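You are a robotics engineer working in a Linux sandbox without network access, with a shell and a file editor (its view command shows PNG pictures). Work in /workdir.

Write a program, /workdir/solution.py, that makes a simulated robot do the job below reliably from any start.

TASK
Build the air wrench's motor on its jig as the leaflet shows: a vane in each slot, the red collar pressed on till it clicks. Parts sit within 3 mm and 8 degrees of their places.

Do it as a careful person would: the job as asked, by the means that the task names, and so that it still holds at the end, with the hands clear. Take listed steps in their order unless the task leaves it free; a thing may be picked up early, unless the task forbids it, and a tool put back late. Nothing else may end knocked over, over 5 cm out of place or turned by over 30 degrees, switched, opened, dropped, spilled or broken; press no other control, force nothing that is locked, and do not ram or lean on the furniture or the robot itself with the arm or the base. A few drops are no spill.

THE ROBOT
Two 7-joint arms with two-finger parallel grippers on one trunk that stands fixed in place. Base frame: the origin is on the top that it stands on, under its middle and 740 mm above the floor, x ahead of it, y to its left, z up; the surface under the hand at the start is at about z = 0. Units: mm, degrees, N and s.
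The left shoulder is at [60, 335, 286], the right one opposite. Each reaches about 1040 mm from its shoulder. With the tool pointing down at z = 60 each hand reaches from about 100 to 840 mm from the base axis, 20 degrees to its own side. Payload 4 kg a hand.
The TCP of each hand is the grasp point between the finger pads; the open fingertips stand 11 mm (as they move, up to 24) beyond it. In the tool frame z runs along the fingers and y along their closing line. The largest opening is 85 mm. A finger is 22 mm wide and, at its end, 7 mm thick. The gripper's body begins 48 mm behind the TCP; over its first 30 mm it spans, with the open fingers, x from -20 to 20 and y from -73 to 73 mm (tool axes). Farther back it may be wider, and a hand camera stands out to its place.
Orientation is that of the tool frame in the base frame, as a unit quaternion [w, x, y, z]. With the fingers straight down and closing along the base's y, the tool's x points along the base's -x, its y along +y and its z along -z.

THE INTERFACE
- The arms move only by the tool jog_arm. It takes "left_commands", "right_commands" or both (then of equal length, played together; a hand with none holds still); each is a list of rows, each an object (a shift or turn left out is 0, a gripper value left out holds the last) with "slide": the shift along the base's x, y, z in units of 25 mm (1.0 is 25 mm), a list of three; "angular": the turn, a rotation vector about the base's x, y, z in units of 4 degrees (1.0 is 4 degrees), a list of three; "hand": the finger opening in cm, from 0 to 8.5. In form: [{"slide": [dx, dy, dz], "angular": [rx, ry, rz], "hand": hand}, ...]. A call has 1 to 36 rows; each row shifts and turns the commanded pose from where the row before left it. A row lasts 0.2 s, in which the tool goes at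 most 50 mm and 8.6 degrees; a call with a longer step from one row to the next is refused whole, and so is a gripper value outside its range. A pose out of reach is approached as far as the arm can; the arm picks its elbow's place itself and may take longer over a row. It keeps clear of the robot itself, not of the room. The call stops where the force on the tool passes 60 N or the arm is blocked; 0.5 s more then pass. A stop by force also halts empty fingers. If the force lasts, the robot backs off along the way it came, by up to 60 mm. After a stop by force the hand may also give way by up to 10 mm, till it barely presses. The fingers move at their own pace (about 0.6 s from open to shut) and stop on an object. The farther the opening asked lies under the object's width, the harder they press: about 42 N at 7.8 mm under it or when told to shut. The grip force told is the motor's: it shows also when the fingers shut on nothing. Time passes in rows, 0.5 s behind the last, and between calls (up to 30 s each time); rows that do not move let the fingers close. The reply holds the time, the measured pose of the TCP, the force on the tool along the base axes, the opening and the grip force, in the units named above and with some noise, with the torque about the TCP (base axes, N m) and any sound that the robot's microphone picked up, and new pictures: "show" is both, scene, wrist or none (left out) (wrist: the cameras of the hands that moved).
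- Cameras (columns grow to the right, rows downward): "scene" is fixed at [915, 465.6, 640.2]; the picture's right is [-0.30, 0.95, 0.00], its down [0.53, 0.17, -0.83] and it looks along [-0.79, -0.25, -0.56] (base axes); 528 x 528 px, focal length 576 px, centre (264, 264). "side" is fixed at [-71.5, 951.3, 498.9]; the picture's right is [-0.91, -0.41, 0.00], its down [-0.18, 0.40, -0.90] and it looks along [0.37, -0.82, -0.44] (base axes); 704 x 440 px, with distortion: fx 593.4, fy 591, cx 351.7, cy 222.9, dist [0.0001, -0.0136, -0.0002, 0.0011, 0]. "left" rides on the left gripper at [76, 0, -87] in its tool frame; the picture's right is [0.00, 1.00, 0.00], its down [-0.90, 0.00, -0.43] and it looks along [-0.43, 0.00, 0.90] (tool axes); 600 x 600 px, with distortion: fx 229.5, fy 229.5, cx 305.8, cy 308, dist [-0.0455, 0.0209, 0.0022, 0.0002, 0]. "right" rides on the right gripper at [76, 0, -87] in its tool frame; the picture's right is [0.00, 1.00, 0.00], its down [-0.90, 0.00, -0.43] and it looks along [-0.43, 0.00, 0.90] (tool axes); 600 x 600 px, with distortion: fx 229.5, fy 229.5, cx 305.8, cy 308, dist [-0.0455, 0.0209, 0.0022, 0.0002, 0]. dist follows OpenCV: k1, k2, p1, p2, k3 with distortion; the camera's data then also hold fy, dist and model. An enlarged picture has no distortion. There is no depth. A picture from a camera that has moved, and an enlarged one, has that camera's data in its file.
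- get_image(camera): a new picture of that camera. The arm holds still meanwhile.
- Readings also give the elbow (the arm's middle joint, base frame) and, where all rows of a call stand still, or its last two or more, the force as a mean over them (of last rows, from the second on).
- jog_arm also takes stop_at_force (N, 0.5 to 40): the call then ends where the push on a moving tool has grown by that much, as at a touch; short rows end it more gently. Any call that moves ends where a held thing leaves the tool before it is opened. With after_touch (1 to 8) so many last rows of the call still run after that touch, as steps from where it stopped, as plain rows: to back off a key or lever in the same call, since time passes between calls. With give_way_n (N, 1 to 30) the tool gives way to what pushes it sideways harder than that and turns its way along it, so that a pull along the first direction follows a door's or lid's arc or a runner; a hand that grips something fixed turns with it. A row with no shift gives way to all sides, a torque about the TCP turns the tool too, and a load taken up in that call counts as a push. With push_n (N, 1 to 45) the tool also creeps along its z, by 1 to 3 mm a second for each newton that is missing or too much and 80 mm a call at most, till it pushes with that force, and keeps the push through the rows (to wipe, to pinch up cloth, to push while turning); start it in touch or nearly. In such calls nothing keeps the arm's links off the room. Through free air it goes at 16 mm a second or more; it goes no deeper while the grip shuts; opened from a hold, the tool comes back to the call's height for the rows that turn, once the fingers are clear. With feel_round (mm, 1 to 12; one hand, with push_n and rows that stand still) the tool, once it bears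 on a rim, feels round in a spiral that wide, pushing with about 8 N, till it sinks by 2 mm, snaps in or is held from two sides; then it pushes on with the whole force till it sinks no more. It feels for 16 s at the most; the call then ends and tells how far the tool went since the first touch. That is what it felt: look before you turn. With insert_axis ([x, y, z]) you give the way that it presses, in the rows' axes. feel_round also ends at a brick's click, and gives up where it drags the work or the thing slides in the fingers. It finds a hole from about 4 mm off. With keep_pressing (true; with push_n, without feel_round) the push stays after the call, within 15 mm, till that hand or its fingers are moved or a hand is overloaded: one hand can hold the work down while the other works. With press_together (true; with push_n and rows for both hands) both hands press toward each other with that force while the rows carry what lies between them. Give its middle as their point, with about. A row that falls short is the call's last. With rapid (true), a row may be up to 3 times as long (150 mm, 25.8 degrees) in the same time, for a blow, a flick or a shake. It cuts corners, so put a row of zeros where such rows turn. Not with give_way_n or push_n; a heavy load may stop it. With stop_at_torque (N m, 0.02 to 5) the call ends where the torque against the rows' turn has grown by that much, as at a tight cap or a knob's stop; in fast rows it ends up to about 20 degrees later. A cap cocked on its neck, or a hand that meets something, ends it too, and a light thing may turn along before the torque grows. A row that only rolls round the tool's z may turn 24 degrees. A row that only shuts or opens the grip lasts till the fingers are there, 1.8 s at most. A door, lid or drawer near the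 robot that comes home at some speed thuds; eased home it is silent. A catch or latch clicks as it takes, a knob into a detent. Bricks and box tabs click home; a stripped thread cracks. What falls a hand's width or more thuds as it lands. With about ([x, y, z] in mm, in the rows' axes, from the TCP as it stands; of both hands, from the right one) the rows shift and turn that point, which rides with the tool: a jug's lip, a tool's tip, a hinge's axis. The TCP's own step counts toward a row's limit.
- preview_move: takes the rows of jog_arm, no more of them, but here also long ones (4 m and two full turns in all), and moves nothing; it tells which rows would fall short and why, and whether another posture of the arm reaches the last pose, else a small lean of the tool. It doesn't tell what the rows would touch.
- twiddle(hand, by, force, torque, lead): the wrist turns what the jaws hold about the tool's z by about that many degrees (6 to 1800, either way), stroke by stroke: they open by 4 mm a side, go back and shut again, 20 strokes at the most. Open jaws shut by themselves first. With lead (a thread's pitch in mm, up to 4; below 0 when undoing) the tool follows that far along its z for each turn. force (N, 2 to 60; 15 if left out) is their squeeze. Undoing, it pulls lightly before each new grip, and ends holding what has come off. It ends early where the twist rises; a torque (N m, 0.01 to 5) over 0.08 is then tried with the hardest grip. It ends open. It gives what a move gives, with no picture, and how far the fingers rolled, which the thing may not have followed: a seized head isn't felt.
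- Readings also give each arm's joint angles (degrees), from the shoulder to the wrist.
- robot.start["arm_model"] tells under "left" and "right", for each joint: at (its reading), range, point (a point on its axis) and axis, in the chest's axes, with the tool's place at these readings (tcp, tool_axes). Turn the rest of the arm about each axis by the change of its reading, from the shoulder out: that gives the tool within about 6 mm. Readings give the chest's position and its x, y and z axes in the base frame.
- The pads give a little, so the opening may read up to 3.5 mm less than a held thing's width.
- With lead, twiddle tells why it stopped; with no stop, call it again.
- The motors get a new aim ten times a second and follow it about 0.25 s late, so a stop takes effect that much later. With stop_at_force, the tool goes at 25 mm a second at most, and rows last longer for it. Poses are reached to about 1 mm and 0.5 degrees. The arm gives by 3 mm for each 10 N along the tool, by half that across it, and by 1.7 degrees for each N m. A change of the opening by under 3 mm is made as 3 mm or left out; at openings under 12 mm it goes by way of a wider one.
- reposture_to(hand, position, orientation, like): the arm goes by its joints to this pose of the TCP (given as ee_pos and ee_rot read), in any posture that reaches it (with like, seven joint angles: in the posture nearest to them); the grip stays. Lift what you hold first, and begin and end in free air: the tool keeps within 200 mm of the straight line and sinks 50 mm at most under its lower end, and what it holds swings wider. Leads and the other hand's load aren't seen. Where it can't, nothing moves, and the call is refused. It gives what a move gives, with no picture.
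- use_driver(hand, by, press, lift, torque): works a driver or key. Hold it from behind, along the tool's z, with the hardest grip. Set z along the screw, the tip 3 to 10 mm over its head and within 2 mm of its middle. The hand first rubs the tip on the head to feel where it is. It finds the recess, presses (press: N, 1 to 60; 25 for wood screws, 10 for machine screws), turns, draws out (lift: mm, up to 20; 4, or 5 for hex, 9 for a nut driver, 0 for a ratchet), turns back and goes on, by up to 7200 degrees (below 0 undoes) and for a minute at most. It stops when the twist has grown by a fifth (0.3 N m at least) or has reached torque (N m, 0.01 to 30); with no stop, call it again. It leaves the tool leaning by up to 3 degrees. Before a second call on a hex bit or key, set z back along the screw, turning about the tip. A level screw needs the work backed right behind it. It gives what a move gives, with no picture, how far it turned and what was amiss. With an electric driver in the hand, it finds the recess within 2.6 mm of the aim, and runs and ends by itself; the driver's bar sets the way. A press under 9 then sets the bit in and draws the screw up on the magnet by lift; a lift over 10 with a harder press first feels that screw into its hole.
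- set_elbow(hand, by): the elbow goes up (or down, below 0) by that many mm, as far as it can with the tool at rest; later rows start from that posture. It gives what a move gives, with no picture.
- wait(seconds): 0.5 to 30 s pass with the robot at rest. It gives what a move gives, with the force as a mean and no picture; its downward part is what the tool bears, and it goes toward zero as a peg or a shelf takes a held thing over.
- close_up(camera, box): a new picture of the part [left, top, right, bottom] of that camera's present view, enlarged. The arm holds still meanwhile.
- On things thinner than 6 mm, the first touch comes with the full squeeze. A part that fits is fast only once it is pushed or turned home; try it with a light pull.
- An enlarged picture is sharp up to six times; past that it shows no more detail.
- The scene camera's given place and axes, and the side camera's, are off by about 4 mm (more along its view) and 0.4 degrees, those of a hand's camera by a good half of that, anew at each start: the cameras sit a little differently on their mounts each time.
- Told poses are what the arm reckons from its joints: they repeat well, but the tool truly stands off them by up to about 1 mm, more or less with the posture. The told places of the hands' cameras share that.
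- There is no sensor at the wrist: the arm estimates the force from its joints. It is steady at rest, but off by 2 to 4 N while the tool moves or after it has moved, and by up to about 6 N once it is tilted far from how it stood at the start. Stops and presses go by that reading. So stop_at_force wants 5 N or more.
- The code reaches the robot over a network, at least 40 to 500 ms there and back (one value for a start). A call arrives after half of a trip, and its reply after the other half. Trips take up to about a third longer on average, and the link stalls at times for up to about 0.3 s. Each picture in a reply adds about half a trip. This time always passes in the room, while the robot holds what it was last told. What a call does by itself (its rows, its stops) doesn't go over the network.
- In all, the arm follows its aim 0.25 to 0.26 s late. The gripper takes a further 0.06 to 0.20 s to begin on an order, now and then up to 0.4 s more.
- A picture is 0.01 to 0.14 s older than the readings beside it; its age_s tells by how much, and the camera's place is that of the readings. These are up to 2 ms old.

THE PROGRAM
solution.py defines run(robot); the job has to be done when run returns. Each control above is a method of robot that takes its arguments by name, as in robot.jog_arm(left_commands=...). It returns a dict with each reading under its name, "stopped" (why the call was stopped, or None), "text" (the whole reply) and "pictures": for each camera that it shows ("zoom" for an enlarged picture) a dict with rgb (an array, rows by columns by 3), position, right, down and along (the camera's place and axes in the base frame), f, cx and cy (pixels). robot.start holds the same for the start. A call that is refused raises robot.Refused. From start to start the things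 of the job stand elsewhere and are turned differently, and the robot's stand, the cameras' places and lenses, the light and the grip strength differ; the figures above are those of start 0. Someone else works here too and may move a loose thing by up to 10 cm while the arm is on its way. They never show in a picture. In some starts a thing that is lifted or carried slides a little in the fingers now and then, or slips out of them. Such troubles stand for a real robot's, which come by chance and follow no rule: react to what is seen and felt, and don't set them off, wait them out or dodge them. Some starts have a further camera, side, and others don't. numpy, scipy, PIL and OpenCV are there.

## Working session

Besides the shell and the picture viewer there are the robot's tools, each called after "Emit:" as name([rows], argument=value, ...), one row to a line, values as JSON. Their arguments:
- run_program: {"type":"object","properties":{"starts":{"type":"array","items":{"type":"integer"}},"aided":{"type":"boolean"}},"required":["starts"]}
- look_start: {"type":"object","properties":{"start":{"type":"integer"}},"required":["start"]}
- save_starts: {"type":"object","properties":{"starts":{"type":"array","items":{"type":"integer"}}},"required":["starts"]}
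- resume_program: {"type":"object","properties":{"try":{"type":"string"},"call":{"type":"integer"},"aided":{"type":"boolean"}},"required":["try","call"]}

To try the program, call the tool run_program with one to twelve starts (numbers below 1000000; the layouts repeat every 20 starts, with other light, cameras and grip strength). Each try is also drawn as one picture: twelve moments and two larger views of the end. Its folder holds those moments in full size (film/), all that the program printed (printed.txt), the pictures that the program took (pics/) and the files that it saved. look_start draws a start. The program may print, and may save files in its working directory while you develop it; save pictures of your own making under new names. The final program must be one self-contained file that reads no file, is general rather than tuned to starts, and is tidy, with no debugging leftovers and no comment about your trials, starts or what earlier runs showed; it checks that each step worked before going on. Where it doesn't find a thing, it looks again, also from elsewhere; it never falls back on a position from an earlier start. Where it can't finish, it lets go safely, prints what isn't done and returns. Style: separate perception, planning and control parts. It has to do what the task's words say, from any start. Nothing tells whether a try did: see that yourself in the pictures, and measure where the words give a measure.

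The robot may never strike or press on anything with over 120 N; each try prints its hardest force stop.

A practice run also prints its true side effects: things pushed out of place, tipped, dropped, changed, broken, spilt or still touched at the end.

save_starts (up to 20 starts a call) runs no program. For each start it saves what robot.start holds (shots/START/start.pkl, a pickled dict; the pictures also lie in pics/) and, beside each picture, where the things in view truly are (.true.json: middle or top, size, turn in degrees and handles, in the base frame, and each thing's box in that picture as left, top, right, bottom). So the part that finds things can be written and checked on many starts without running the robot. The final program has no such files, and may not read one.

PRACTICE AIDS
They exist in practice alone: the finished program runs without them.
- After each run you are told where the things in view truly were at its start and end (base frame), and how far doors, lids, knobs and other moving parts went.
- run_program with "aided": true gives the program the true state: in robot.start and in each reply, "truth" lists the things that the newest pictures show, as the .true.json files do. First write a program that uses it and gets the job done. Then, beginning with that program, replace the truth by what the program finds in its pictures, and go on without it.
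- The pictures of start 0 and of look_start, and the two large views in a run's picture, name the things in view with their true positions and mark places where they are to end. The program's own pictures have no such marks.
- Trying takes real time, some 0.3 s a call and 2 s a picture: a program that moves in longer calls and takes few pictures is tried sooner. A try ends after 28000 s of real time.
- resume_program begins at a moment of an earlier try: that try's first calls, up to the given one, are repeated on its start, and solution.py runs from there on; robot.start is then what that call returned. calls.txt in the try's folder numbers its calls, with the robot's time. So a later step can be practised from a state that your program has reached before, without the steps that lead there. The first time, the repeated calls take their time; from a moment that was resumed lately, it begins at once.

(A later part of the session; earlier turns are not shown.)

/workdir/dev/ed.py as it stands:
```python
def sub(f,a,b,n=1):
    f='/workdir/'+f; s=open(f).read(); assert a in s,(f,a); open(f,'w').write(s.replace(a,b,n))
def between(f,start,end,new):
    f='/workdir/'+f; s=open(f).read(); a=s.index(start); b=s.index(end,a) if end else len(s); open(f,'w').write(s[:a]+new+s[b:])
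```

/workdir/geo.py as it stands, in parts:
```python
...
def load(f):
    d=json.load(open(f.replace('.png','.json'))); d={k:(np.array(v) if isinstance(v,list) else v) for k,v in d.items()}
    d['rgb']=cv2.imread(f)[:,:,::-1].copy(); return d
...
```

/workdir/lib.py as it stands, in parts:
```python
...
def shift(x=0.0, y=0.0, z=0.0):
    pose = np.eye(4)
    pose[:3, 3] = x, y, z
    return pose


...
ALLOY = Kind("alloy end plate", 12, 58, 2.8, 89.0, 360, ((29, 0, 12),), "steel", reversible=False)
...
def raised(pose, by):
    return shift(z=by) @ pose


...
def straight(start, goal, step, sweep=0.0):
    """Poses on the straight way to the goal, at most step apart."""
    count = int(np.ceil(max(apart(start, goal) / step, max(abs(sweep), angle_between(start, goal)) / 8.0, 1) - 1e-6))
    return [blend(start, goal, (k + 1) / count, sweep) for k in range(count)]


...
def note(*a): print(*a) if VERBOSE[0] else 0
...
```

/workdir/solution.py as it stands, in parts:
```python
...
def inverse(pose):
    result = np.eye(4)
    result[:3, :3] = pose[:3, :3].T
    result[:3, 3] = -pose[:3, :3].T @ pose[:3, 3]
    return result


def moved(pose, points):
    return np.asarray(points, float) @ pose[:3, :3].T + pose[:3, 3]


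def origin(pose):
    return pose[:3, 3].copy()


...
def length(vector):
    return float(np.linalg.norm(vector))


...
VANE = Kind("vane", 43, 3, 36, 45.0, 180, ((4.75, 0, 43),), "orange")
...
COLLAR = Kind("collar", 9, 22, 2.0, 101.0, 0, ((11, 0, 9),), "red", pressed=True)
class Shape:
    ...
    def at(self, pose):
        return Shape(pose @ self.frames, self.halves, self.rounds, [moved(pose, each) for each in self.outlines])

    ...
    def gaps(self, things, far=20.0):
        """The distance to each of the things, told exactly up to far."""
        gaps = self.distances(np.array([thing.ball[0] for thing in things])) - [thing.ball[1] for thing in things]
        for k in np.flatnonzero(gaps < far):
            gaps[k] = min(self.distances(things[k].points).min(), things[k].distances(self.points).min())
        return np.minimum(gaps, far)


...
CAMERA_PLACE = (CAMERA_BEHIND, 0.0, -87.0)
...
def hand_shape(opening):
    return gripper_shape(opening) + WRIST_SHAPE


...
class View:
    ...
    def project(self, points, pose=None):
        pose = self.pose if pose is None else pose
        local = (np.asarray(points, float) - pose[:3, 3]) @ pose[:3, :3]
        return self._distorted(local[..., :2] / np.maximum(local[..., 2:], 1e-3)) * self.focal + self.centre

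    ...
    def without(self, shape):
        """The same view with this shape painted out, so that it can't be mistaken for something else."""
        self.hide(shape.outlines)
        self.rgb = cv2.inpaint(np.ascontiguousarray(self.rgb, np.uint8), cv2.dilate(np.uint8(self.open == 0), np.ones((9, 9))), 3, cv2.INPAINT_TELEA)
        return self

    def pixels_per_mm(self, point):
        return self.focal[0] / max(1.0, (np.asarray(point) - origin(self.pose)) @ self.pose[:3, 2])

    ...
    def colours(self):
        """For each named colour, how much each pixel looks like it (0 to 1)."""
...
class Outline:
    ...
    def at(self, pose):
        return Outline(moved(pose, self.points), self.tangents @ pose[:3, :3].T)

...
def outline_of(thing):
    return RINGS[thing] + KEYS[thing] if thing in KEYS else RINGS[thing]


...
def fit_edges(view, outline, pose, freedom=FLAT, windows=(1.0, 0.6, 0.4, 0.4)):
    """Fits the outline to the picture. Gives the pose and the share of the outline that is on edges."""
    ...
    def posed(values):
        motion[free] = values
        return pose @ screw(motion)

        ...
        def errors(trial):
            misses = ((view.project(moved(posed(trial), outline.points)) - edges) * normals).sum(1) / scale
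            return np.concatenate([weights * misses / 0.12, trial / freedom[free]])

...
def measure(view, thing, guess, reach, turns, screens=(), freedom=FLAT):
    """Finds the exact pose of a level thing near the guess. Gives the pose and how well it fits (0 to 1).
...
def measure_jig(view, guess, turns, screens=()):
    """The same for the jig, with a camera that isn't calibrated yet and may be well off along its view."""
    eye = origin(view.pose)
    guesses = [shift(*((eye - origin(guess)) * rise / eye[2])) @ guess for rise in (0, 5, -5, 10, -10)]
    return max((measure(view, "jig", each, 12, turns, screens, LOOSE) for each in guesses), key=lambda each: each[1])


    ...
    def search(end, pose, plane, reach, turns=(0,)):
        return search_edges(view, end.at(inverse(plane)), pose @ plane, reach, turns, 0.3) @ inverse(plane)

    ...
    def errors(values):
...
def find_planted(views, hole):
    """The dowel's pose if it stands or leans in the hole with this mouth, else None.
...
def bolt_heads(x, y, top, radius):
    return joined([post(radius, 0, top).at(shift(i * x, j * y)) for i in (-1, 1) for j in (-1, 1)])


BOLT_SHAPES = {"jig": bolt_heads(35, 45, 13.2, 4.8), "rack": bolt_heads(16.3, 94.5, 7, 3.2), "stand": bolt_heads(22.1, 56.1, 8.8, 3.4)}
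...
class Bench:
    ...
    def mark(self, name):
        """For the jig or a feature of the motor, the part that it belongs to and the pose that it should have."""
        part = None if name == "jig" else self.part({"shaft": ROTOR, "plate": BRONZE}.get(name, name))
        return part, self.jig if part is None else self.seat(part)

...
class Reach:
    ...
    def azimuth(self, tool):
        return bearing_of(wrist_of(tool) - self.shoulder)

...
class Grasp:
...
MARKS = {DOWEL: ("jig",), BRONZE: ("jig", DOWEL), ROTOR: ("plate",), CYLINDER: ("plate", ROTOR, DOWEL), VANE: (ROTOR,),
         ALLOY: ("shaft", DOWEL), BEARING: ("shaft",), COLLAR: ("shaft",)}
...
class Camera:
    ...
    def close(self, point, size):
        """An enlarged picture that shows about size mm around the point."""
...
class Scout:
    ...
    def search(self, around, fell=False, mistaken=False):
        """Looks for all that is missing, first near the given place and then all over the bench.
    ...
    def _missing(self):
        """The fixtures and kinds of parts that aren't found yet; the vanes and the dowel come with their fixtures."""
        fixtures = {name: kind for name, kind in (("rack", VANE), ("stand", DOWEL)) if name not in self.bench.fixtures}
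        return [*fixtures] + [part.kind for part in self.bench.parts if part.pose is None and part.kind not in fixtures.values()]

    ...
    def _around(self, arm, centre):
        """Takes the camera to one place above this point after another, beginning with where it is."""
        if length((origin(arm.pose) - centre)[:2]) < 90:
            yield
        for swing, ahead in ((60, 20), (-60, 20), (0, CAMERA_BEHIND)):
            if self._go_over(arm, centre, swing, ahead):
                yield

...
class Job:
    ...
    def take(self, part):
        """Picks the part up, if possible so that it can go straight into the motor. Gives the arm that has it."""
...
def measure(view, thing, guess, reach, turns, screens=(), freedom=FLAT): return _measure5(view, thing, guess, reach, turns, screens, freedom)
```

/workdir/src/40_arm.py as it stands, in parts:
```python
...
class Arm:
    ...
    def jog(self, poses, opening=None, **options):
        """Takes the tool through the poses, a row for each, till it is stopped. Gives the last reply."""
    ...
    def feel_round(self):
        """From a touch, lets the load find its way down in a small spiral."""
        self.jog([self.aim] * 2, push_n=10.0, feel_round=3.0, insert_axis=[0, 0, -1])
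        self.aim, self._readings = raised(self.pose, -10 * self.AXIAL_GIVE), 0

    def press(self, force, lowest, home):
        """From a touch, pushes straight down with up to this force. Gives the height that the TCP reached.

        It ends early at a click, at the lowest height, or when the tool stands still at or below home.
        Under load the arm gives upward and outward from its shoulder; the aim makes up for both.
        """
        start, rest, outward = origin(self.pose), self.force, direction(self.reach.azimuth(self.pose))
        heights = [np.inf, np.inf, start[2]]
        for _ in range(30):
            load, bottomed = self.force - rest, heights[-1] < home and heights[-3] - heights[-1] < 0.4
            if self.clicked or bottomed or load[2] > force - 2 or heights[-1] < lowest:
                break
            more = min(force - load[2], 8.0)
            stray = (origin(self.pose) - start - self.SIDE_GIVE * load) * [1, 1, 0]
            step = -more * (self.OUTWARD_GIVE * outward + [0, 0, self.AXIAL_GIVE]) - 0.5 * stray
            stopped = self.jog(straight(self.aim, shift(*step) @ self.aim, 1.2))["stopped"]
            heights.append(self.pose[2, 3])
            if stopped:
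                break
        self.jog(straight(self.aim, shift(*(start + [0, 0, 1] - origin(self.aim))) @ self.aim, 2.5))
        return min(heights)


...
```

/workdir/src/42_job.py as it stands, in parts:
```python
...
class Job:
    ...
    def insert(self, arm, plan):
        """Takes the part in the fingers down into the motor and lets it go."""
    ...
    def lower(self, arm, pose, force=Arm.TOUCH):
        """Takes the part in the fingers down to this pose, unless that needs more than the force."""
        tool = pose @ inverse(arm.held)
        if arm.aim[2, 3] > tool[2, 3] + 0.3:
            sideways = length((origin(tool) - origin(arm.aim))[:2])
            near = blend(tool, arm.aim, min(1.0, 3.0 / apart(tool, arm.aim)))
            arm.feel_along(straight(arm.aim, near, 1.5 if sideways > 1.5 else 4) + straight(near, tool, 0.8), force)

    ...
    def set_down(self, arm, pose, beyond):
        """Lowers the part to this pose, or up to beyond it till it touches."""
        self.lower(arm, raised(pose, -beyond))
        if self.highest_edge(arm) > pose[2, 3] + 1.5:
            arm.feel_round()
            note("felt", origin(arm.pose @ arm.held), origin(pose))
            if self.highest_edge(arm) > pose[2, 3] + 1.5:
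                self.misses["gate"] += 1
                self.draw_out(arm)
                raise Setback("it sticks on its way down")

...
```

```bash
cd /workdir && cat res.sh dev/ed.py && python3 - <<'E'
import sys; sys.path.insert(0,'dev')
from ed import sub
sub('src/40_arm.py','''    def press(self, force, lowest, home):
''','''    def rub(self):
        """From a touch, lets the load find its way down by going to and fro. A spiral would turn a shaft that it touches."""
        stops = [shift(x, y, -2.0) @ self.pose for x, y in 2.2 * np.array([[1, 0], [-1, 0], [0, 0], [0, 1], [0, -1], [0, 0]])]
        self.jog([row for before, stop in zip([self.aim] + stops, stops) for row in straight(before, stop, 0.8)])
        self.jog([self.pose])

    def press(self, force, lowest, home):
''')
sub('src/42_job.py','''            arm.feel_round()
            note("felt"''','''            find_seat = arm.rub if arm.load.kind is ALLOY else arm.feel_round
            find_seat()
            note("felt"''')
E
./res.sh 078_start177 355 1
```

```text
#!/bin/bash
# res.sh RUN CALL [parts]
cd /workdir; sed -e "s/folder, call = .*/folder, call = '$1', $2/" -e "s/STOP_AFTER/${3:-99}/g" dev/resume.py > dev/r_.py; python3 build.py spy r_
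def sub(f,a,b,n=1):
    f='/workdir/'+f; s=open(f).read(); assert a in s,(f,a); open(f,'w').write(s.replace(a,b,n))
def between(f,start,end,new):
    f='/workdir/'+f; s=open(f).read(); a=s.index(start); b=s.index(end,a) if end else len(s); open(f,'w').write(s[:a]+new+s[b:])
```

Emit:
resume_program(try="078_start177", call=355, aided=true)

```text
start 177: the program ran to its end; ended at 557 s after 42 calls; force stops 0; side effects: none; picture: runs/079_start177/film.png
truly, at the start (base frame, mm): long dowel middle [315.0, 160.0, 54.0], turned -90.0 degrees; bronze end plate middle [350.0, 33.0, 8.0], turned 54.0 degrees; slotted rotor middle [288.0, 327.0, 40.0], turned -33.0 degrees; motor cylinder middle [114.0, 149.0, 24.0], turned -59.0 degrees; fibre vane middle [200.0, -110.0, 30.0], turned -90.0 degrees; fibre vane middle [200.0, -140.0, 30.0], turned -90.0 degrees; fibre vane middle [200.0, -170.0, 30.0], turned -90.0 degrees; fibre vane middle [200.0, -200.0, 30.0], turned -90.0 degrees; fibre vane middle [200.0, -230.0, 30.0], turned -90.0 degrees; fibre vane middle [200.0, -260.0, 30.0], turned -90.0 degrees; alloy end plate middle [104.0, 14.0, 6.0], turned 12.0 degrees; rotor bearing middle [152.0, -56.0, 4.0], turned 61.0 degrees; snap collar middle [254.0, -95.0, 5.0], turned -91.0 degrees; leaflet middle [511.0, 58.0, 133.0], turned -90.0 degrees; tool oil tin middle [607.0, -550.0, 55.0], turned -76.0 degrees; leaflet middle [833.0, -290.0, 133.0], turned 90.0 degrees
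truly, at the end (base frame, mm): long dowel middle [268.0, 9.0, 60.0], turned -92.0 degrees; bronze end plate middle [245.0, 10.0, 38.0], turned -91.0 degrees; slotted rotor middle [245.0, 10.0, 73.0], turned -91.0 degrees; motor cylinder middle [245.0, 10.0, 66.0], turned -92.0 degrees; fibre vane middle [235.0, 16.0, 67.0], turned -33.0 degrees; fibre vane middle [234.0, 4.0, 67.0], turned -153.0 degrees; fibre vane middle [245.0, 22.0, 67.0], turned -92.0 degrees; fibre vane middle [245.0, -1.0, 67.0], turned -91.0 degrees; fibre vane middle [255.0, 16.0, 67.0], turned 26.0 degrees; fibre vane middle [254.0, 4.0, 67.0], turned -32.0 degrees; alloy end plate middle [245.0, 9.0, 95.0], turned -91.0 degrees; rotor bearing middle [152.0, -56.0, 4.0], turned 61.0 degrees; snap collar middle [254.0, -95.0, 5.0], turned -91.0 degrees; leaflet middle [511.0, 58.0, 133.0], turned -90.0 degrees
```

```bash
cd /workdir && tail -16 runs/079_start177/log.txt | grep -v close_up| cut -c1-250 | sed 's/q \[[^]]*\]//'; cat dev/resume.py; cat src/10_head.py | sed -n 1,154p
```

```text
  #387 t547.3 l n5 {'stop_at_force': 7.0}  [243.8, 8.4, 133.4] F [-1.4, 1.5, -2.4] g 41.4 w 57.2   
hold [-9.58 -0.07 22.91] moved [-0.05 -0.16 -0.39] [-0.45 -0.53 -0.08] fit 0.93 true ([-0.8, 0.1, 0.4], 2) tilt 0.58
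  #389 t548.7 l n3 {'stop_at_force': 7.0}  [243.8, 8.2, 132.0] F [-1.7, 2.2, -2.1] g 41.6 w 57.2   
  #390 t550.3 l n5 {'stop_at_force': 7.0}  [243.8, 8.2, 125.5] F [-1.2, 2.3, -2.1] g 41.7 w 57.2   
hold [-9.54  0.09 23.34] moved [0.04 0.16 0.43] [0.22 0.35 0.13] fit 1.0 true ([-0.9, -0.1, 0.1], 2) tilt 0.42
  #392 t552.3 l n6 {'stop_at_force': 7.0}  [244.0, 7.9, 118.2] F [1.2, 0.0, -1.3] g 41.1 w 57.2   
  #393 t554.1 l n5 {'stop_at_force': 7.0}  [243.6, 7.8, 114.9] F [0.7, -0.3, 0.5] g 41.4 w 57.2  stopped in row 5 (left hand): TOUCH 
hold [-9.56  0.18 23.31] moved [-0.01  0.09 -0.03] [-0.31 -0.09 -0.  ] fit 0.97 true ([-0.5, -0.3, 0.7], 1) tilt 0.52
lowered [245.36   9.84  89.85] [244.95  10.17  89.  ]
  #395 t555.4 l n1  6.7 [243.6, 7.8, 114.8] F [1.0, -0.4, -0.5] g 0.1 w 67.7   
  #396 t557.0 l n5   [243.2, 8.5, 149.0] F [0.2, -0.2, 0.5] g 0.1 w 67.7   
seat [ 0.62 -0.69 -0.49] [-0.39 -0.27 -0.44] fit 1.0 colours 1.0
def run(robot):
    folder, call = open("/workdir/dev/at.txt").read().split()
    job = revive(Spy(robot), folder, int(call))
    job.scout.survey = lambda: None
    todo = [p for p in job.bench.parts if not p.built]
    try:
        for part in todo[:STOP_AFTER]:
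            job.build_in(part)
        if STOP_AFTER >= len(todo): job.clear()
    except (Unfinished, Setback) as reason: print("Stopped", reason)
"""Builds the air wrench's motor on its jig, in the order of the leaflet.

The file has four parts: geometry (what the things are like), perception (where they
are), planning (how to take and carry them) and control (the moves and the job itself).
Units are mm, degrees and N. A pose is a 4 x 4 matrix.
"""
import re
from collections import Counter
from contextlib import contextmanager
from dataclasses import dataclass, replace
from functools import cached_property, lru_cache
from itertools import combinations, product

import cv2
import numpy as np
from scipy.optimize import least_squares
from scipy.spatial.transform import Rotation


# ======================================================================================
# Geometry
# ======================================================================================

def shift(x=0.0, y=0.0, z=0.0):
    pose = np.eye(4)
    pose[:3, 3] = x, y, z
    return pose


def screw(motion):
    """The pose for a shift and a rotation vector, six numbers in all."""
    pose = shift(*motion[:3])
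    pose[:3, :3] = cv2.Rodrigues(np.radians(np.asarray(motion[3:], float)))[0]
    return pose


def turn(x=0.0, y=0.0, z=0.0):
    return screw([0, 0, 0, x, y, z])


def upright(position, yaw=0.0):
    return shift(*position) @ turn(z=yaw)


def inverse(pose):
    result = np.eye(4)
    result[:3, :3] = pose[:3, :3].T
    result[:3, 3] = -pose[:3, :3].T @ pose[:3, 3]
    return result


def moved(pose, points):
    return np.asarray(points, float) @ pose[:3, :3].T + pose[:3, 3]


def origin(pose):
    return pose[:3, 3].copy()


def rotation_vector(pose):
    return Rotation.from_matrix(pose[:3, :3]).as_rotvec(degrees=True)


def bearing_of(vector):
    return np.degrees(np.arctan2(vector[1], vector[0]))


def heading(pose):
    """The turn about the vertical, told by the pose's y axis."""
    return bearing_of(pose[:3, 1]) - 90.0


def tilt_of(pose):
    return np.degrees(np.arccos(np.clip(pose[2, 2], -1, 1)))


def direction(angle):
    return np.array([np.cos(np.radians(angle)), np.sin(np.radians(angle)), 0.0])


def wrapped(angle, period=360.0):
    return (angle + period / 2) % period - period / 2


def length(vector):
    return float(np.linalg.norm(vector))


def apart(first, second):
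    """The distance between two poses' origins."""
    return length(first[:3, 3] - second[:3, 3])


def angle_between(first, second):
    return length(rotation_vector(first @ inverse(second)))


# A part's origin is the middle of its underside, z is its axis and x points to its dowel
# hole, along a slot (rotor) or along its width (vane). The jig's origin is on the bench.
JIG_FLOOR = 30.0
JIG_RIM = 33.6
PIN_OFFSET = 23.0       # from the motor's axis to the dowel
BORE_OFFSET = -3.5      # from the motor's axis to that of the cylinder's bore
ROTOR_SHOULDER = 55.7   # the top of the slotted body, above the rotor's lower end
ROTOR_STUB = 12.0
SHAFT_RADIUS = 6.0
SEAL_RADIUS = 10.0      # the middle of the bearing's blue ring
VANE_RADIUS = 11.6      # from the motor's axis to a vane's middle
SLOT_ANGLES = (150, -150, 90, -90, 30, -30)    # from the dowel, in the order in which they are filled
POCKET_FLOOR = 8.0      # where the vanes stand in their rack and the dowel in its stand
RACK_TOP = 20.0
RACK_POCKETS = (-75, -45, -15, 15, 45, 75)
STAND_TOP = 22.0
STAND_POCKET = -35.0


@dataclass(frozen=True)
class Kind:
    name: str
    height: float
    width: float     # between the fingers
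    tips: float      # height of the fingertips on the part when it is held
    seat: float      # height of its underside in the built motor
    period: float    # the turn about its axis after which it looks the same; 0 if round
    bulk: tuple      # cylinders that contain it: radius, bottom, top
    colour: str
    chamfer: float = 0.5
    pressed: bool = False      # whether it is a push fit
    reversible: bool = True    # whether it is the same either way up

    @property
    def top(self):
        """The height of its top in the built motor."""
        return self.seat + self.height

    @property
    def flat(self):
        return self.height < 20

    def middle(self, pose):
        return moved(pose, [0, 0, self.height / 2])

    def turned_over(self, pose):
        return pose @ shift(z=self.height) @ turn(x=180)


DOWEL = Kind("dowel", 92, 5, 72, 14.0, 0, ((2.5, 0, 92),), "steel", 1.0, pressed=True)
BRONZE = Kind("bronze end plate", 15, 58, 5.2, 30.0, 360, ((29, 0, 12), (16, 0, 15)), "bronze", reversible=False)
ROTOR = Kind("rotor", 80, 12, 61, 33.0, 60, ((6, 0, 80), (16.5, ROTOR_STUB, ROTOR_SHOULDER)), "steel", 1.0, reversible=False)
CYLINDER = Kind("cylinder", 47, 58, 25, 42.0, 360, ((29, 0, 47),), "dull", reversible=False)
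VANE = Kind("vane", 43, 3, 36, 45.0, 180, ((4.75, 0, 43),), "orange")
ALLOY = Kind("alloy end plate", 12, 58, 2.8, 89.0, 360, ((29, 0, 12),), "steel", reversible=False)
BEARING = Kind("bearing", 8, 28, 1.7, 93.0, 0, ((14, 0, 8),), "steel", pressed=True)
COLLAR = Kind("collar", 9, 22, 2.0, 101.0, 0, ((11, 0, 9),), "red", pressed=True)
```

```bash
cd /workdir && cat dev/at.txt; echo; grep -n "at.txt" res.sh dev/*.py | head; cat build.py; grep -n -i "alloy" src/11_shapes.py src/22_edges.py | head
```

```text
050_start1 201 [3.5,3.5,2.8,2.8,0,0]

dev/resume.py:2:    folder, call = open("/workdir/dev/at.txt").read().split()
dev/x.py:3:    folder, call, lean = open("/workdir/dev/at.txt").read().split(); VANE_LEAN = float(lean)
dev/y.py:3:    folder, call, extra = open("/workdir/dev/at.txt").read().split(None, 2); extra = eval(extra)
"""build.py            -> clean solution.py ; build.py spy [x] -> with logging and dev hooks"""
import glob,sys,re
text=''.join(open(f).read() for f in sorted(glob.glob('/workdir/src/*.py')))
open('/workdir/lib.py','w').write(text+'\n\ndef note(*a): print(*a) if VERBOSE[0] else 0\nVERBOSE=[0]\ndef checkpoint(j): return 0\ndef true_offset(*a): return 0\ndef reference(*a): return 0\n')
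if len(sys.argv)==1: text=re.sub(r'(?m)^ +note\(.*\n','',text)
for extra in sys.argv[1:]: text+='\n\n'+open(f'/workdir/dev/{extra}.py').read()
compile(text,'solution.py','exec'); open('/workdir/solution.py','w').write(text)
src/22_edges.py:85:    ALLOY: circle(28.45, 12, count=90),
src/22_edges.py:96:    ALLOY: circle(3.3, 12, PIN_OFFSET, count=24) + circle(14.55, 12, count=44),
```

```bash
cd /workdir && python3 - <<'E'
import sys; sys.path.insert(0,'dev')
from ed import sub, between
between('src/40_arm.py','    def rub(self):','    def press(self','')
sub('src/42_job.py','''            find_seat = arm.rub if arm.load.kind is ALLOY else arm.feel_round
            find_seat()
''','''            if arm.load.kind is ALLOY:    # it has no rim to find, and a spiral would turn the rotor by its shaft
                self.lower(arm, raised(pose, -beyond - 2))
            else:
                arm.feel_round()
''')
E
sed -n '/def set_down/,/def let_go/p' src/42_job.py; python3 build.py spy; cat src/41_scout.py
```

```text
    def set_down(self, arm, pose, beyond):
        """Lowers the part to this pose, or up to beyond it till it touches."""
        self.lower(arm, raised(pose, -beyond))
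        if self.highest_edge(arm) > pose[2, 3] + 1.5:
            if arm.load.kind is ALLOY:    # it has no rim to find, and a spiral would turn the rotor by its shaft
                self.lower(arm, raised(pose, -beyond - 2))
            else:
                arm.feel_round()
            note("felt", origin(arm.pose @ arm.held), origin(pose))
            if self.highest_edge(arm) > pose[2, 3] + 1.5:
                self.misses["gate"] += 1
                self.draw_out(arm)
                raise Setback("it sticks on its way down")

    def let_go(self, arm, pose):


# ======================================================================================
# Control: looking
# ======================================================================================

class Unfinished(Exception):
    """The job can't be taken any further."""


class Scout:
    """Takes the hands' cameras to where they see what the job needs to know."""

    def __init__(self, crew):
        self.crew, self.bench = crew, crew.bench
        self.inspected = []    # the kinds and places that the present search has looked into
        self.least_fit = 0.0   # how well it wants a fallen part to fit the pictures

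    def survey(self):
        """Finds the jig and the leaflet, calibrates both cameras on the jig, and finds all the parts."""
        self._get_bearings()
        for side, sense in (("left", 1), ("right", -1)):
            self._calibrate(self.crew.use(side))
            for y in (110, 330):
                self._scan_from(origin(self.bench.jig @ shift(y=sense * y)), [self._spot_upright], 290, (90, 270))
        self.search(origin(self.bench.jig))

    def search(self, around, fell=False, mistaken=False):
        """Looks for all that is missing, first near the given place and then all over the bench.

        If that fails it looks once more, from other places and content with less. Till then it
        passes over what is at the very place, if that may have been mistaken for the part.
        """
        self.inspected = [(kind, around) for kind in self._missing() if mistaken]
        for self.least_fit, xs, farthest in ((0.33, (-130, 110), 400), (0.22, (-220, 0, 200), 480)):
            self._look_into_holes(around)
            self._look_on_motor(around)
            if fell:
                self._scan_from(around, [self._spot_fallen])
            grid = [origin(self.bench.jig @ shift(x, y)) for x in xs for y in range(-farthest, farthest + 1, 160)]
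            for place in [around] + sorted(grid, key=lambda place: length((place - around)[:2])):
                self._scan_from(place, [self._spot_upright, self._spot_fallen])
            self.inspected = []
        if self._missing():
            raise Unfinished("can't find the " + ", ".join(getattr(thing, "name", thing) for thing in self._missing()))

    def _missing(self):
        """The fixtures and kinds of parts that aren't found yet; the vanes and the dowel come with their fixtures."""
        fixtures = {name: kind for name, kind in (("rack", VANE), ("stand", DOWEL)) if name not in self.bench.fixtures}
        return [*fixtures] + [part.kind for part in self.bench.parts if part.pose is None and part.kind not in fixtures.values()]

    def _worth_a_look(self, thing, place):
        return thing in self._missing() and not any(thing is other and length((place - seen)[:2]) < 20 for other, seen in self.inspected)

    def _look(self, arm):
        """A wide picture, without the tall things that hide the bench."""
        view = arm.camera.wide()
        view.hide([outline for shape in self.crew.obstacles(arm) for outline in shape.outlines
                   if outline[:, 2].max() > TRAVEL_HEIGHT])
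        return view

    def _recognise(self, arm, hunch):
        middle, radius = hunch.shape.ball
        return recognise(arm.camera.close(middle, 2 * radius + 35), hunch, [arm.shape().at(arm.pose)])

    def _get_bearings(self):
        """Finds the jig and the leaflet. Till then the hands stay high and only draw back."""
        arms, fixtures = list(self.crew.arms.values()), self.bench.fixtures
        views, starts = [arm.camera.latest for arm in arms], [arm.pose for arm in arms]
        for x, aside in ((310, 0), (250, 120), (250, -120)):
            for arm, start in zip(arms, starts):
                arm.follow(straight(arm.aim, pointing_down([x, start[1, 3] + aside, 320], heading(start)), 35))
                views.append(self._look(arm))
            middle = np.mean([origin(start) for start in starts], axis=0)
            for hunch in hunches(Map(views, (x, middle[1]), (330, 500), 3.0), "jig", self.bench.robot):
                if "jig" not in fixtures:
                    pose = self._recognise(min(arms, key=lambda arm: apart(arm.pose, hunch.pose)), hunch)
                    fixtures.update({} if pose is None else {"jig": pose})
            if "jig" in fixtures:
                plan = Map(views, origin(self.bench.jig @ shift(x=100)), (420, 560), 4.0, unseen=0.5)
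                score, pose = plan.find(PATTERNS["leaflet"], heading(self.bench.jig) + np.arange(-20, 21, 2))[0]
                note("leaflet", score, origin(pose @ shift(x=96.5)), heading(pose))
                if score > 0.1:
                    fixtures["leaflet"] = pose
                    return
        raise Unfinished("can't find the jig and the leaflet")

    def _calibrate(self, arm):
        views, jigs = [], []
        centre = origin(self.bench.jig)
        azimuth = bearing_of(centre - arm.reach.shoulder)
        for roll in (60, 140, 220, 300)[::1 if arm.roll < 180 else -1]:
            tool = pointing_down([*centre[:2], 150], azimuth + roll) @ shift(x=-25)
            if not self._go(arm, tool):
                continue
            if not views:
                arm.camera.wide()
            view = arm.camera.close(centre + [0, 0, 20], 150)
            jig, fit = measure_jig(view, self.bench.jig, SMALL_TURNS)
            note("cal", origin(jig), heading(jig), fit)
            if fit > GOOD_FIT:
                views.append(view)
                jigs.append(jig)
        if len(views) < 2:
            raise Unfinished(f"can't calibrate the {arm.side} camera")
        arm.camera.correction, arm.camera.jig = calibrate(views, jigs)
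        self.bench.fixtures["jig"] = arm.camera.jig
        note("CAL", arm.side, origin(arm.camera.correction), rotation_vector(arm.camera.correction), origin(self.bench.jig))

    def _go(self, arm, tool):
        """Travels to a pose that can be done without. Tells whether it got there."""
        try:
            if arm.reach.strain(tool) < np.inf:
                self.crew.travel(arm, tool)
                return True
        except Setback as setback:
            print(setback)
        return False

    def _scan_from(self, place, spotters, height=210, yaws=range(0, 360, 30)):
        """If anything is missing, looks for it from above this place."""
        if not self._missing():
            return
        found = viewpoints(place, height, self.crew.reaches, self.bench.things(), heading(self.bench.jig) + np.array(yaws))
        for _, side, tool in sorted(found, key=lambda each: each[0] + 3 * (each[1] != self.crew.busy))[:3]:
            arm = self.crew.use(side)
            if self._go(arm, tool):
                if arm.opening < 80:
                    arm.grip(85)
                view = self._look(arm)
                for spot in spotters:
                    spot(arm, view)
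                return

    def _spot_upright(self, arm, view):
        plan = Map([view], origin(view.pose), np.full(2, 0.8 * view.pose[2, 3]))
        found = [hunch for thing in set(self._missing()) - {DOWEL, VANE}
                 for hunch in hunches(plan, thing, self.bench.things(), heading(self.bench.jig))]
        note("hunches", [(getattr(h.thing, "name", h.thing)[:5], round(h.score, 2), *origin(h.pose)[:2].round().tolist()) for h in sorted(found, key=lambda hunch: -hunch.score) if h.score > 0.02])
        for hunch in sorted(found, key=lambda hunch: -hunch.score):
            if (hunch.score > 0.06 and self._worth_a_look(hunch.thing, origin(hunch.pose))
                    and hunch.shape.gaps(self.bench.things()).min() > -6):
                pose = self._recognise(arm, hunch)
                if pose is not None:
                    self.bench.enter(hunch.thing, pose)

    def _look_into_holes(self, around):
        """A dowel that was lost near the jig or its stand may be in the hole there."""
        for name, mouth in (("jig", [PIN_OFFSET, 0, JIG_FLOOR]), ("stand", [0, STAND_POCKET, STAND_TOP])):
            hole = moved(self.bench.fixtures[name], mouth) if DOWEL in self._missing() else None
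            if hole is not None and length((hole - around)[:2]) < 90:
                arm = self.crew.use(self.crew.busy)
                bolts = BOLT_SHAPES[name].at(self.bench.fixtures[name])    # their heads look like the dowel's top
                pose = find_planted([arm.camera.close(hole + [0, 0, 84], 55).without(bolts) for _ in self._around(arm, hole)], hole)
                note("planted", None if pose is None else (origin(pose), tilt_of(pose), true_offset(DOWEL, pose, np.eye(4))))
                if pose is not None:
                    self.bench.enter(DOWEL, pose)

    def _look_on_motor(self, around):
        """A bearing that was lost above the motor may lie on top of it, where only its seal stands out."""
        top = moved(self.bench.jig, [0, 0, ROTOR.top])
        if BEARING in self._missing() and length(top - around) < 50:
            arm = self.crew.use(self.crew.busy)
            pose = find_seal([arm.camera.close(top, 80) for _ in self._around(arm, top)], top)
            note("seal", None if pose is None else (origin(pose), tilt_of(pose), true_offset(BEARING, pose, np.eye(4))))
            if pose is not None:
                self.bench.enter(BEARING, settled(BEARING, pose, [], self.bench.motor()))

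    def _evidence(self, view, kind):
        hands = [(arm.shape().at(arm.pose), "any") for arm in self.crew.arms.values()]
        return Evidence(view, kind, self.bench.scenery() + hands, cells=300 if view.lens is not None else 150)

    def _spot_fallen(self, arm, view):
        if any(thing in FIXTURE_SHAPES for thing in self._missing()):
            return
        suspects = [(kind, place) for kind in dict.fromkeys(self._missing()) for place in self._evidence(view, kind).suspects()[:3]]
        note("suspects", [(kind.name[:5], place.round().tolist()) for kind, place in suspects])
        for kind, place in suspects:
            if self._worth_a_look(kind, place):
                self.inspected.append((kind, place))
                pose = self._inspect(arm, kind, place)
                if pose is not None:
                    self.bench.enter(kind, pose)

    def _inspect(self, arm, kind, place):
        """The pose of a part that lies at this place, from three sides; None if there is no such part."""
        evidence, girth = [], max(kind.bulk)[0]
        middle, size = place + [0, 0, 5 + girth / 2], 2 * part_shape(kind).ball[1] + girth + 60
        for azimuth in heading(arm.aim) + np.array([60, 180, 300, 0, 240, 120]):
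            tool = vantage(place, azimuth, arm.reach, self.crew.obstacles(arm), arm.roll) if len(evidence) < 3 else None
            if tool is not None and self._go(arm, tool):
                evidence.append(self._evidence(arm.camera.close(middle, size), kind))
        if len(evidence) < 2:
            return None
        views, solids = [each.view for each in evidence], self.bench.holders() + self.bench.motor()
        pose, fit = find_fallen(evidence, kind, place)
        standing = None if kind in (DOWEL, VANE) or fit < 0.1 else find_standing(views, kind, kind.middle(pose), solids)
        pose, fit = (settled(kind, pose, views, solids), fit) if standing is None else (standing, 1.0)
        note("inspect", kind.name, place, "->", kind.middle(pose), "axis", pose[:3, 2], "fit", fit, "true", true_offset(kind, pose, np.eye(4)))
        return pose if fit > self.least_fit else None

    def confirm(self, arm, part):
        """From just above an upright part, measures where exactly it is. None if it isn't there."""
        kind = part.kind
        view = arm.camera.close(origin(part.pose @ shift(z=kind.height)), 2 * max(kind.bulk)[0] + 30)
        pose, fit = measure_level(view, kind, part.pose, 6, [arm.shape().at(arm.pose)])
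        note("confirm", origin(pose), heading(pose), "was", origin(part.pose), heading(part.pose), "fit", fit, "colours", likeness(view, PATTERNS[kind][:1], pose))
        return pose if fit > GOOD_FIT and looks_like(view, kind, pose, fit) else None

    def view_of_load(self, arm):
        middle, radius = part_shape(arm.load.kind).at(arm.held).ball
        return arm.camera.close(moved(arm.pose, middle), min(2 * radius + 25, 100))

    def check_hold(self, arm, earlier=()):
        """Measures how the part sits in the fingers now, and gives its pose. Earlier views help to tell it from its background."""
        kind, view = arm.load.kind, self.view_of_load(arm)
        view.earlier = earlier
        held, fit = measure_held(view, kind, arm.pose, arm.held, arm.opening, self.bench.motor())
        note("hold", origin(held), "moved", origin(held) - origin(arm.held), rotation_vector(held @ inverse(arm.held)), "fit", fit, "true", true_offset(kind, arm.pose @ held, arm.pose), "tilt", tilt_of(arm.pose @ held))
        if fit < GOOD_FIT:
            raise Setback("can't see how it sits in the fingers")
        arm.held = held
        return arm.pose @ held

    def _view_of_top(self, arm, thing, pose):
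        edges = moved(pose, outline_of(thing).points)
        return arm.camera.close(edges.mean(axis=0), np.ptp(edges, axis=0).max() + 28)

    def sight(self, arm, mark):
        """From above the motor, measures the jig, the rotor's shaft or a part that is built in."""
        part, expected = self.bench.mark(mark)
        pose, fit = measure(self._view_of_top(arm, mark, expected), mark, expected, 6 if mark is DOWEL else 3,
                            any_turns(ROTOR) if mark is ROTOR else SMALL_TURNS,
                            [arm.shape().at(arm.pose), *self.bench.motor(without=part)])
        note("mark", getattr(mark, "name", mark), origin(inverse(expected) @ pose), heading(inverse(expected) @ pose), "fit", fit)
        if fit < GOOD_FIT or (mark is not DOWEL and apart(pose, expected) > 2.5):
            raise Setback(f"can't see the {getattr(mark, 'name', mark)} in its place")
        return pose

    def _around(self, arm, centre):
        """Takes the camera to one place above this point after another, beginning with where it is."""
        if length((origin(arm.pose) - centre)[:2]) < 90:
            yield
        for swing, ahead in ((60, 20), (-60, 20), (0, CAMERA_BEHIND)):
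            if self._go_over(arm, centre, swing, ahead):
                yield

    def _go_over(self, arm, centre, swing, ahead):
        yaw = bearing_of(centre - arm.reach.shoulder) + np.clip(arm.roll, 160, 200) + swing
        return self._go(arm, pointing_down([*centre[:2], 155], yaw) @ shift(x=-ahead))

    def check_seat(self, arm, part, fell):
        """The pose of a part that was let go or fell into the motor, or None if it isn't to be seen there.

        If it seems to stand proud, a second look decides.
        """
        kind, seat, seen = part.kind, self.bench.seat(part), None
        for _ in self._around(arm, origin(self.bench.jig)):
            if kind is VANE and fell and abs(origin(inverse(seat) @ arm.pose @ arm.camera.mount)[1]) < 25:
                continue    # from in line with it, an empty slot shows the bronze plate and looks full
            view = self._view_of_top(arm, kind, seat)
            pose, fit = measure_built(view, kind, seat, [arm.shape().at(arm.pose), *self.bench.motor(without=part)])
            colours = likeness(view, PATTERNS[kind][:1], pose)
            note("seat", origin(inverse(seat) @ pose), rotation_vector(inverse(seat) @ pose), "fit", fit, "colours", colours)
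            if (fit > GOOD_FIT and colours > 0.6) if kind is VANE else (fit > 0.65 and looks_like(view, kind, pose, fit)):
                if is_home(kind, pose) or seen is not None:
                    return pose
                seen = pose
        return seen

    def check_vanes(self, arm):
        """For the angle of each filled slot, how far the vane stands out of it, as seen from straight above."""
        if not any(self._go_over(arm, origin(self.bench.jig), swing, CAMERA_BEHIND) for swing in (0, 60, -60)):
            raise Setback("can't look down into the rotor")
        play = self.sight(arm, ROTOR) @ inverse(self.bench.seat(self.bench.part(ROTOR)))
        view, vanes = arm.camera.close(origin(self.bench.jig) + [0, 0, VANE.top], 70), {}
        for vane in (part for part in self.bench.parts if part.kind is VANE and part.inserted):
            seat = play @ self.bench.seat(vane)
            pose, fit = measure_built(view, VANE, seat, [arm.shape().at(arm.pose)])
            if fit < GOOD_FIT:
                raise Setback("can't see every vane in its slot")
            vanes[vane.angle] = (inverse(seat) @ pose)[0, 3]
        note("vanes", {angle: round(float(out), 1) for angle, out in vanes.items()}, "rotor", heading(play))
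        return vanes
```

```bash
cd /workdir && python3 build.py && cat > dev/lint.py <<'E'
import ast,re,builtins
src=open('/workdir/solution.py').read(); tree=ast.parse(src)
loads={n.id for n in ast.walk(tree) if isinstance(n,ast.Name) and isinstance(n.ctx,ast.Load)}
attrs={n.attr for n in ast.walk(tree) if isinstance(n,ast.Attribute) and isinstance(n.ctx,ast.Load)}
defined=set(dir(builtins))
for n in ast.walk(tree):
    if isinstance(n,(ast.FunctionDef,ast.ClassDef)):
        defined.add(n.name)
        if n.name not in loads|attrs and not n.name.startswith('__') and n.name!='run': print('unused def',n.name,n.lineno)
    if isinstance(n,ast.Name) and isinstance(n.ctx,ast.Store): defined.add(n.id)
    if isinstance(n,ast.arg): defined.add(n.arg)
    if isinstance(n,ast.alias):
        nm=(n.asname or n.name); defined.add(nm)
        if nm not in loads: print('unused import',nm)
    if isinstance(n,ast.ExceptHandler) and n.name: defined.add(n.name)
    if isinstance(n,ast.Attribute) and isinstance(n.ctx,ast.Store) and n.attr not in attrs: print('unused attr',n.attr,n.lineno)
    if isinstance(n,ast.FunctionDef):
        st={m.id for m in ast.walk(n) if isinstance(m,ast.Name) and isinstance(m.ctx,ast.Store)}|{a.arg for a in n.args.args}
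        ld={m.id for m in ast.walk(n) if isinstance(m,ast.Name) and isinstance(m.ctx,ast.Load)}
        for v in st-ld-{'_','self','cls'}: print('unused local',n.name,v,n.lineno)
print('undefined',loads-defined)
for n in tree.body+[m for c in tree.body if isinstance(c,ast.ClassDef) for m in c.body]:
    if isinstance(n,ast.Assign):
        for m in ast.walk(n.targets[0]):
            if isinstance(m,ast.Name) and m.id not in loads|attrs: print('unused const',m.id)
for i,l in enumerate(src.split('\n'),1):
    if len(l)>130: print('long',i,len(l),l.strip()[:70])
    if re.search(r'\b(trial|truth|debug|TODO|note\(|layout|practice|run \d|start \d)',l,re.I): print('word',i,l.strip()[:100])
print(len(src.split('\n')),'lines')
E
python3 dev/lint.py
```

```text
undefined set()
long 339 149 self.rgb = cv2.inpaint(np.ascontiguousarray(self.rgb, np.uint8), cv2.d
word 692 def errors(trial):
word 693 misses = ((view.project(moved(posed(trial), outline.points)) - edges) * normals).sum(1) / scale
word 694 return np.concatenate([weights * misses / 0.12, trial / freedom[free]])
long 794 131 colour = np.min([cv2.morphologyEx(take.colours[VANE.colour], cv2.MORPH
long 831 132 found.append(fit_edges(view, (top + foot).at(inverse(swinging)), pose 
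long 919 137 pose, fit = measure_jig(view, hunch.pose, turns, screens) if thing == 
long 989 134 size, silhouettes = np.ones(2) * 3 * self.view.pixels_per_mm(origin(po
long 1154 135 BOLT_SHAPES = {"jig": bolt_heads(35, 45, 13.2, 4.8), "rack": bolt_head
long 1249 136 seen = [(shape.at(self.fixtures[name] @ shift(z=0.5)), "steel") for na
long 1383 135 yield Grasp(way, inverse(tool) @ way, width, deepest - sink + abs(skew
long 1430 133 ease = min(reach.strain(pointing_down([*origin(spot)[:2], 40], reach.a
long 1511 132 costs = {side: self._effort(side, grasp.tool) + grasp.dislike + 2.0 * 
long 1587 141 hidden = max(outline_of(mark).hidden(moved(tool, CAMERA_PLACE), bench.
long 1694 137 return next((tools[k] for k in np.argsort(costs) if costs[k] < np.inf 
long 2107 137 return thing in self._missing() and not any(thing is other and length(
long 2204 132 pose = find_planted([arm.camera.close(hole + [0, 0, 84], 55).without(b
long 2224 132 suspects = [(kind, place) for kind in dict.fromkeys(self._missing()) f
long 2260 131 """Measures how the part sits in the fingers now, and gives its pose. 
long 2644 132 proud = arm.press(self.PRESSING_FORCE, lowest, lowest if kind is COLLA
2676 lines
```

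```bash
cd /workdir && for n in 339 794 831 919 989 1154 1249 1383 1430 1511 1587 1694 2107 2204 2224 2260 2644; do sed -n "$((n-1)),$((n+1))p" solution.py; echo ---; done; sed -n 684,698p solution.py
```

```text
        self.hide(shape.outlines)
        self.rgb = cv2.inpaint(np.ascontiguousarray(self.rgb, np.uint8), cv2.dilate(np.uint8(self.open == 0), np.ones((9, 9))), 3, cv2.INPAINT_TELEA)
        return self
---
    # In the shade between the pads its colour shows in specks only.
    colour = np.min([cv2.morphologyEx(take.colours[VANE.colour], cv2.MORPH_CLOSE, np.ones((9, 9))) for take in view.takes], axis=0)

---
        pose = search(top, search(foot, slid, swinging, 0, np.arange(-swing, swing + 0.1, 0.25)), sliding, (4, 0))
        found.append(fit_edges(view, (top + foot).at(inverse(swinging)), pose @ swinging, (0.15, 3, 0.1, 1, 0, 4), (0.6, 0.4, 0.4)))
    frame, fit = found[found[1][1] > found[0][1] + 0.12]
---
    turns = EITHER_WAY if thing in FIXTURE_SHAPES else any_turns(thing)
    pose, fit = measure_jig(view, hunch.pose, turns, screens) if thing == "jig" else measure(view, thing, hunch.pose, 10, turns, screens)
    pose = upright([*origin(pose)[:2], 0], heading(pose))
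---
        """The share of a band around the part's silhouette that looks like the part, too."""
        size, silhouettes = np.ones(2) * 3 * self.view.pixels_per_mm(origin(pose)) / self.stride, np.zeros(self.votes.shape, np.uint8)
        for outline in part_shape(self.kind).at(pose).outlines:
---

BOLT_SHAPES = {"jig": bolt_heads(35, 45, 13.2, 4.8), "rack": bolt_heads(16.3, 94.5, 7, 3.2), "stand": bolt_heads(22.1, 56.1, 8.8, 3.4)}
FIXTURE_SHAPES = {
---
        """All the known shapes, each with the colour that it shows; small things come with a seam around them."""
        seen = [(shape.at(self.fixtures[name] @ shift(z=0.5)), "steel") for name, shape in BOLT_SHAPES.items() if name in self.fixtures]
        seen += [(shape, "dull") for shape in self.holders()]
---
            tool = corner @ shift(x=-FINGER_HALF_WIDTH * np.sign(lean), z=-tip_reach(width))
            yield Grasp(way, inverse(tool) @ way, width, deepest - sink + abs(skew) / 3 + 40 * (share - 0.72) ** 2 + 3 * (share > 0.9))
    if kind in (VANE, CYLINDER) and abs(tilt_of(pose) - 90) < 20:
---
            room = post(35, 0, 60).at(spot).gaps(things, far=60).min()
            ease = min(reach.strain(pointing_down([*origin(spot)[:2], 40], reach.azimuth(spot) + 180)) for reach in reaches.values())
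            if room > 20 and ease < 1:
---
        for grasp in (fallen_grasps if part.fallen else upright_grasps)(part.kind, part.pose):
            costs = {side: self._effort(side, grasp.tool) + grasp.dislike + 2.0 * (side != self.busy_side) for side in self.reaches}
            for gap in APPROACH_GAPS if min(costs.values()) < np.inf else ():
---
    def cost(tool):
        hidden = max(outline_of(mark).hidden(moved(tool, CAMERA_PLACE), bench.mark(mark)[1], [body.at(tool)]).mean() for mark in MARKS[kind])
        tight = body.at(tool).gaps(bench.surroundings()).min() < 3
---
    costs = [reach.strain(tool) + abs(reach.roll(tool) - roll) / 60 for tool in tools]
    return next((tools[k] for k in np.argsort(costs) if costs[k] < np.inf and hand_shape(85).at(tools[k]).gaps(things).min() > 12), None)

---
    def _worth_a_look(self, thing, place):
        return thing in self._missing() and not any(thing is other and length((place - seen)[:2]) < 20 for other, seen in self.inspected)

---
                bolts = BOLT_SHAPES[name].at(self.bench.fixtures[name])    # their heads look like the dowel's top
                pose = find_planted([arm.camera.close(hole + [0, 0, 84], 55).without(bolts) for _ in self._around(arm, hole)], hole)
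                if pose is not None:
---
            return
        suspects = [(kind, place) for kind in dict.fromkeys(self._missing()) for place in self._evidence(view, kind).suspects()[:3]]
        for kind, place in suspects:
---
    def check_hold(self, arm, earlier=()):
        """Measures how the part sits in the fingers now, and gives its pose. Earlier views help to tell it from its background."""
        kind, view = arm.load.kind, self.view_of_load(arm)
---
        lowest = home[2, 3] - 3
        proud = arm.press(self.PRESSING_FORCE, lowest, lowest if kind is COLLAR else home[2, 3] + 1) - home[2, 3] if started else -3
        arm.rise(TRAVEL_HEIGHT)
---
        return pose @ screw(motion)

    values = np.zeros(free.sum())
    for window in windows:
        pixels, normals = outline.in_picture(view, posed(values))
        offsets, weights = edge_offsets(view, pixels, normals, max(2.0, window * scale))
        edges = pixels + offsets[:, None] * normals

        def errors(trial):
            misses = ((view.project(moved(posed(trial), outline.points)) - edges) * normals).sum(1) / scale
            return np.concatenate([weights * misses / 0.12, trial / freedom[free]])

        values = least_squares(errors, values, loss="soft_l1", max_nfev=12).x
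    return posed(values), support(view, outline, posed(values))
```

```bash
cd /workdir && python3 - <<'E'
import glob
def sub(a,b):
    fs=[f for f in glob.glob('src/*.py') if a in open(f).read()]
    assert len(fs)==1,(a,fs)
    s=open(fs[0]).read(); assert s.count(a)==1,a
    open(fs[0],'w').write(s.replace(a,b))
sub('''        self.rgb = cv2.inpaint(np.ascontiguousarray(self.rgb, np.uint8), cv2.dilate(np.uint8(self.open == 0), np.ones((9, 9))), 3, cv2.INPAINT_TELEA)
''','''        hidden = cv2.dilate(np.uint8(self.open == 0), np.ones((9, 9)))
        self.rgb = cv2.inpaint(np.ascontiguousarray(self.rgb, np.uint8), hidden, 3, cv2.INPAINT_TELEA)
''')
sub('''    colour = np.min([cv2.morphologyEx(take.colours[VANE.colour], cv2.MORPH_CLOSE, np.ones((9, 9))) for take in view.takes], axis=0)
''','''    specks = [take.colours[VANE.colour] for take in view.takes]
    colour = np.min([cv2.morphologyEx(each, cv2.MORPH_CLOSE, np.ones((9, 9))) for each in specks], axis=0)
''')
sub('''        found.append(fit_edges(view, (top + foot).at(inverse(swinging)), pose @ swinging, (0.15, 3, 0.1, 1, 0, 4), (0.6, 0.4, 0.4)))
''','''        found.append(fit_edges(view, (top + foot).at(inverse(swinging)), pose @ swinging,
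                               (0.15, 3, 0.1, 1, 0, 4), (0.6, 0.4, 0.4)))
''')
sub('''    pose, fit = measure_jig(view, hunch.pose, turns, screens) if thing == "jig" else measure(view, thing, hunch.pose, 10, turns, screens)
''','''    if thing == "jig":
        pose, fit = measure_jig(view, hunch.pose, turns, screens)
    else:
        pose, fit = measure(view, thing, hunch.pose, 10, turns, screens)
''')
sub('''        size, silhouettes = np.ones(2) * 3 * self.view.pixels_per_mm(origin(pose)) / self.stride, np.zeros(self.votes.shape, np.uint8)
''','''        size = np.ones(2) * 3 * self.view.pixels_per_mm(origin(pose)) / self.stride
        silhouettes = np.zeros(self.votes.shape, np.uint8)
''')
sub('''BOLT_SHAPES = {"jig": bolt_heads(35, 45, 13.2, 4.8), "rack": bolt_heads(16.3, 94.5, 7, 3.2), "stand": bolt_heads(22.1, 56.1, 8.8, 3.4)}
''','''BOLT_SHAPES = {
    "jig": bolt_heads(35, 45, 13.2, 4.8),
    "rack": bolt_heads(16.3, 94.5, 7, 3.2),
    "stand": bolt_heads(22.1, 56.1, 8.8, 3.4),
}
''')
sub('''"steel") for name, shape in BOLT_SHAPES.items() if name in self.fixtures]
''','''"steel")
                for name, shape in BOLT_SHAPES.items() if name in self.fixtures]
''')
sub('''            yield Grasp(way, inverse(tool) @ way, width, deepest - sink + abs(skew) / 3 + 40 * (share - 0.72) ** 2 + 3 * (share > 0.9))
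''','''            dislike = deepest - sink + abs(skew) / 3 + 40 * (share - 0.72) ** 2 + 3 * (share > 0.9)
            yield Grasp(way, inverse(tool) @ way, width, dislike)
''')
sub('''reach.azimuth(spot) + 180)) for reach in reaches.values())
''','''reach.azimuth(spot) + 180))
                       for reach in reaches.values())
''')
sub('''2.0 * (side != self.busy_side) for side in self.reaches}
''','''2.0 * (side != self.busy_side)
                     for side in self.reaches}
''')
sub('''        hidden = max(outline_of(mark).hidden(moved(tool, CAMERA_PLACE), bench.mark(mark)[1], [body.at(tool)]).mean() for mark in MARKS[kind])
''','''        eye = moved(tool, CAMERA_PLACE)
        hidden = max(outline_of(mark).hidden(eye, bench.mark(mark)[1], [body.at(tool)]).mean() for mark in MARKS[kind])
''')
sub('''    return next((tools[k] for k in np.argsort(costs) if costs[k] < np.inf and hand_shape(85).at(tools[k]).gaps(things).min() > 12), None)
''','''    in_reach = [tools[k] for k in np.argsort(costs) if costs[k] < np.inf]
    return next((tool for tool in in_reach if hand_shape(85).at(tool).gaps(things).min() > 12), None)
''')
sub('''        return thing in self._missing() and not any(thing is other and length((place - seen)[:2]) < 20 for other, seen in self.inspected)
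''','''        done = any(thing is other and length((place - seen)[:2]) < 20 for other, seen in self.inspected)
        return thing in self._missing() and not done
''')
sub('''                pose = find_planted([arm.camera.close(hole + [0, 0, 84], 55).without(bolts) for _ in self._around(arm, hole)], hole)
''','''                views = [arm.camera.close(hole + [0, 0, 84], 55).without(bolts) for _ in self._around(arm, hole)]
                pose = find_planted(views, hole)
''')
sub('''"""Measures how the part sits in the fingers now, and gives its pose. Earlier views help to tell it from its background."""''',
    '''"""Measures how the part sits in the fingers, and gives its pose. Earlier views help to tell it from its background."""''')
sub('''        proud = arm.press(self.PRESSING_FORCE, lowest, lowest if kind is COLLAR else home[2, 3] + 1) - home[2, 3] if started else -3
''','''        far_enough = lowest if kind is COLLAR else home[2, 3] + 1    # the collar is pressed till it clicks
        proud = arm.press(self.PRESSING_FORCE, lowest, far_enough) - home[2, 3] if started else -3
''')
sub('''def errors(trial):
            misses = ((view.project(moved(posed(trial), outline.points)) - edges) * normals).sum(1) / scale
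            return np.concatenate([weights * misses / 0.12, trial / freedom[free]])''','''def errors(guess):
            misses = ((view.project(moved(posed(guess), outline.points)) - edges) * normals).sum(1) / scale
            return np.concatenate([weights * misses / 0.12, guess / freedom[free]])''')
E
python3 build.py && python3 dev/lint.py; grep -n "def fit_edges" -A6 solution.py
```

```text
undefined set()
long 2243 132 suspects = [(kind, place) for kind in dict.fromkeys(self._missing()) f
2696 lines
678:def fit_edges(view, outline, pose, freedom=FLAT, windows=(1.0, 0.6, 0.4, 0.4)):
679-    """Fits the outline to the picture. Gives the pose and the share of the outline that is on edges."""
680-    freedom = np.array(freedom, float)
681-    free, scale, motion = freedom > 0, outline.scale(view, pose), np.zeros(6)
682-
683-    def posed(values):
684-        motion[free] = values
```

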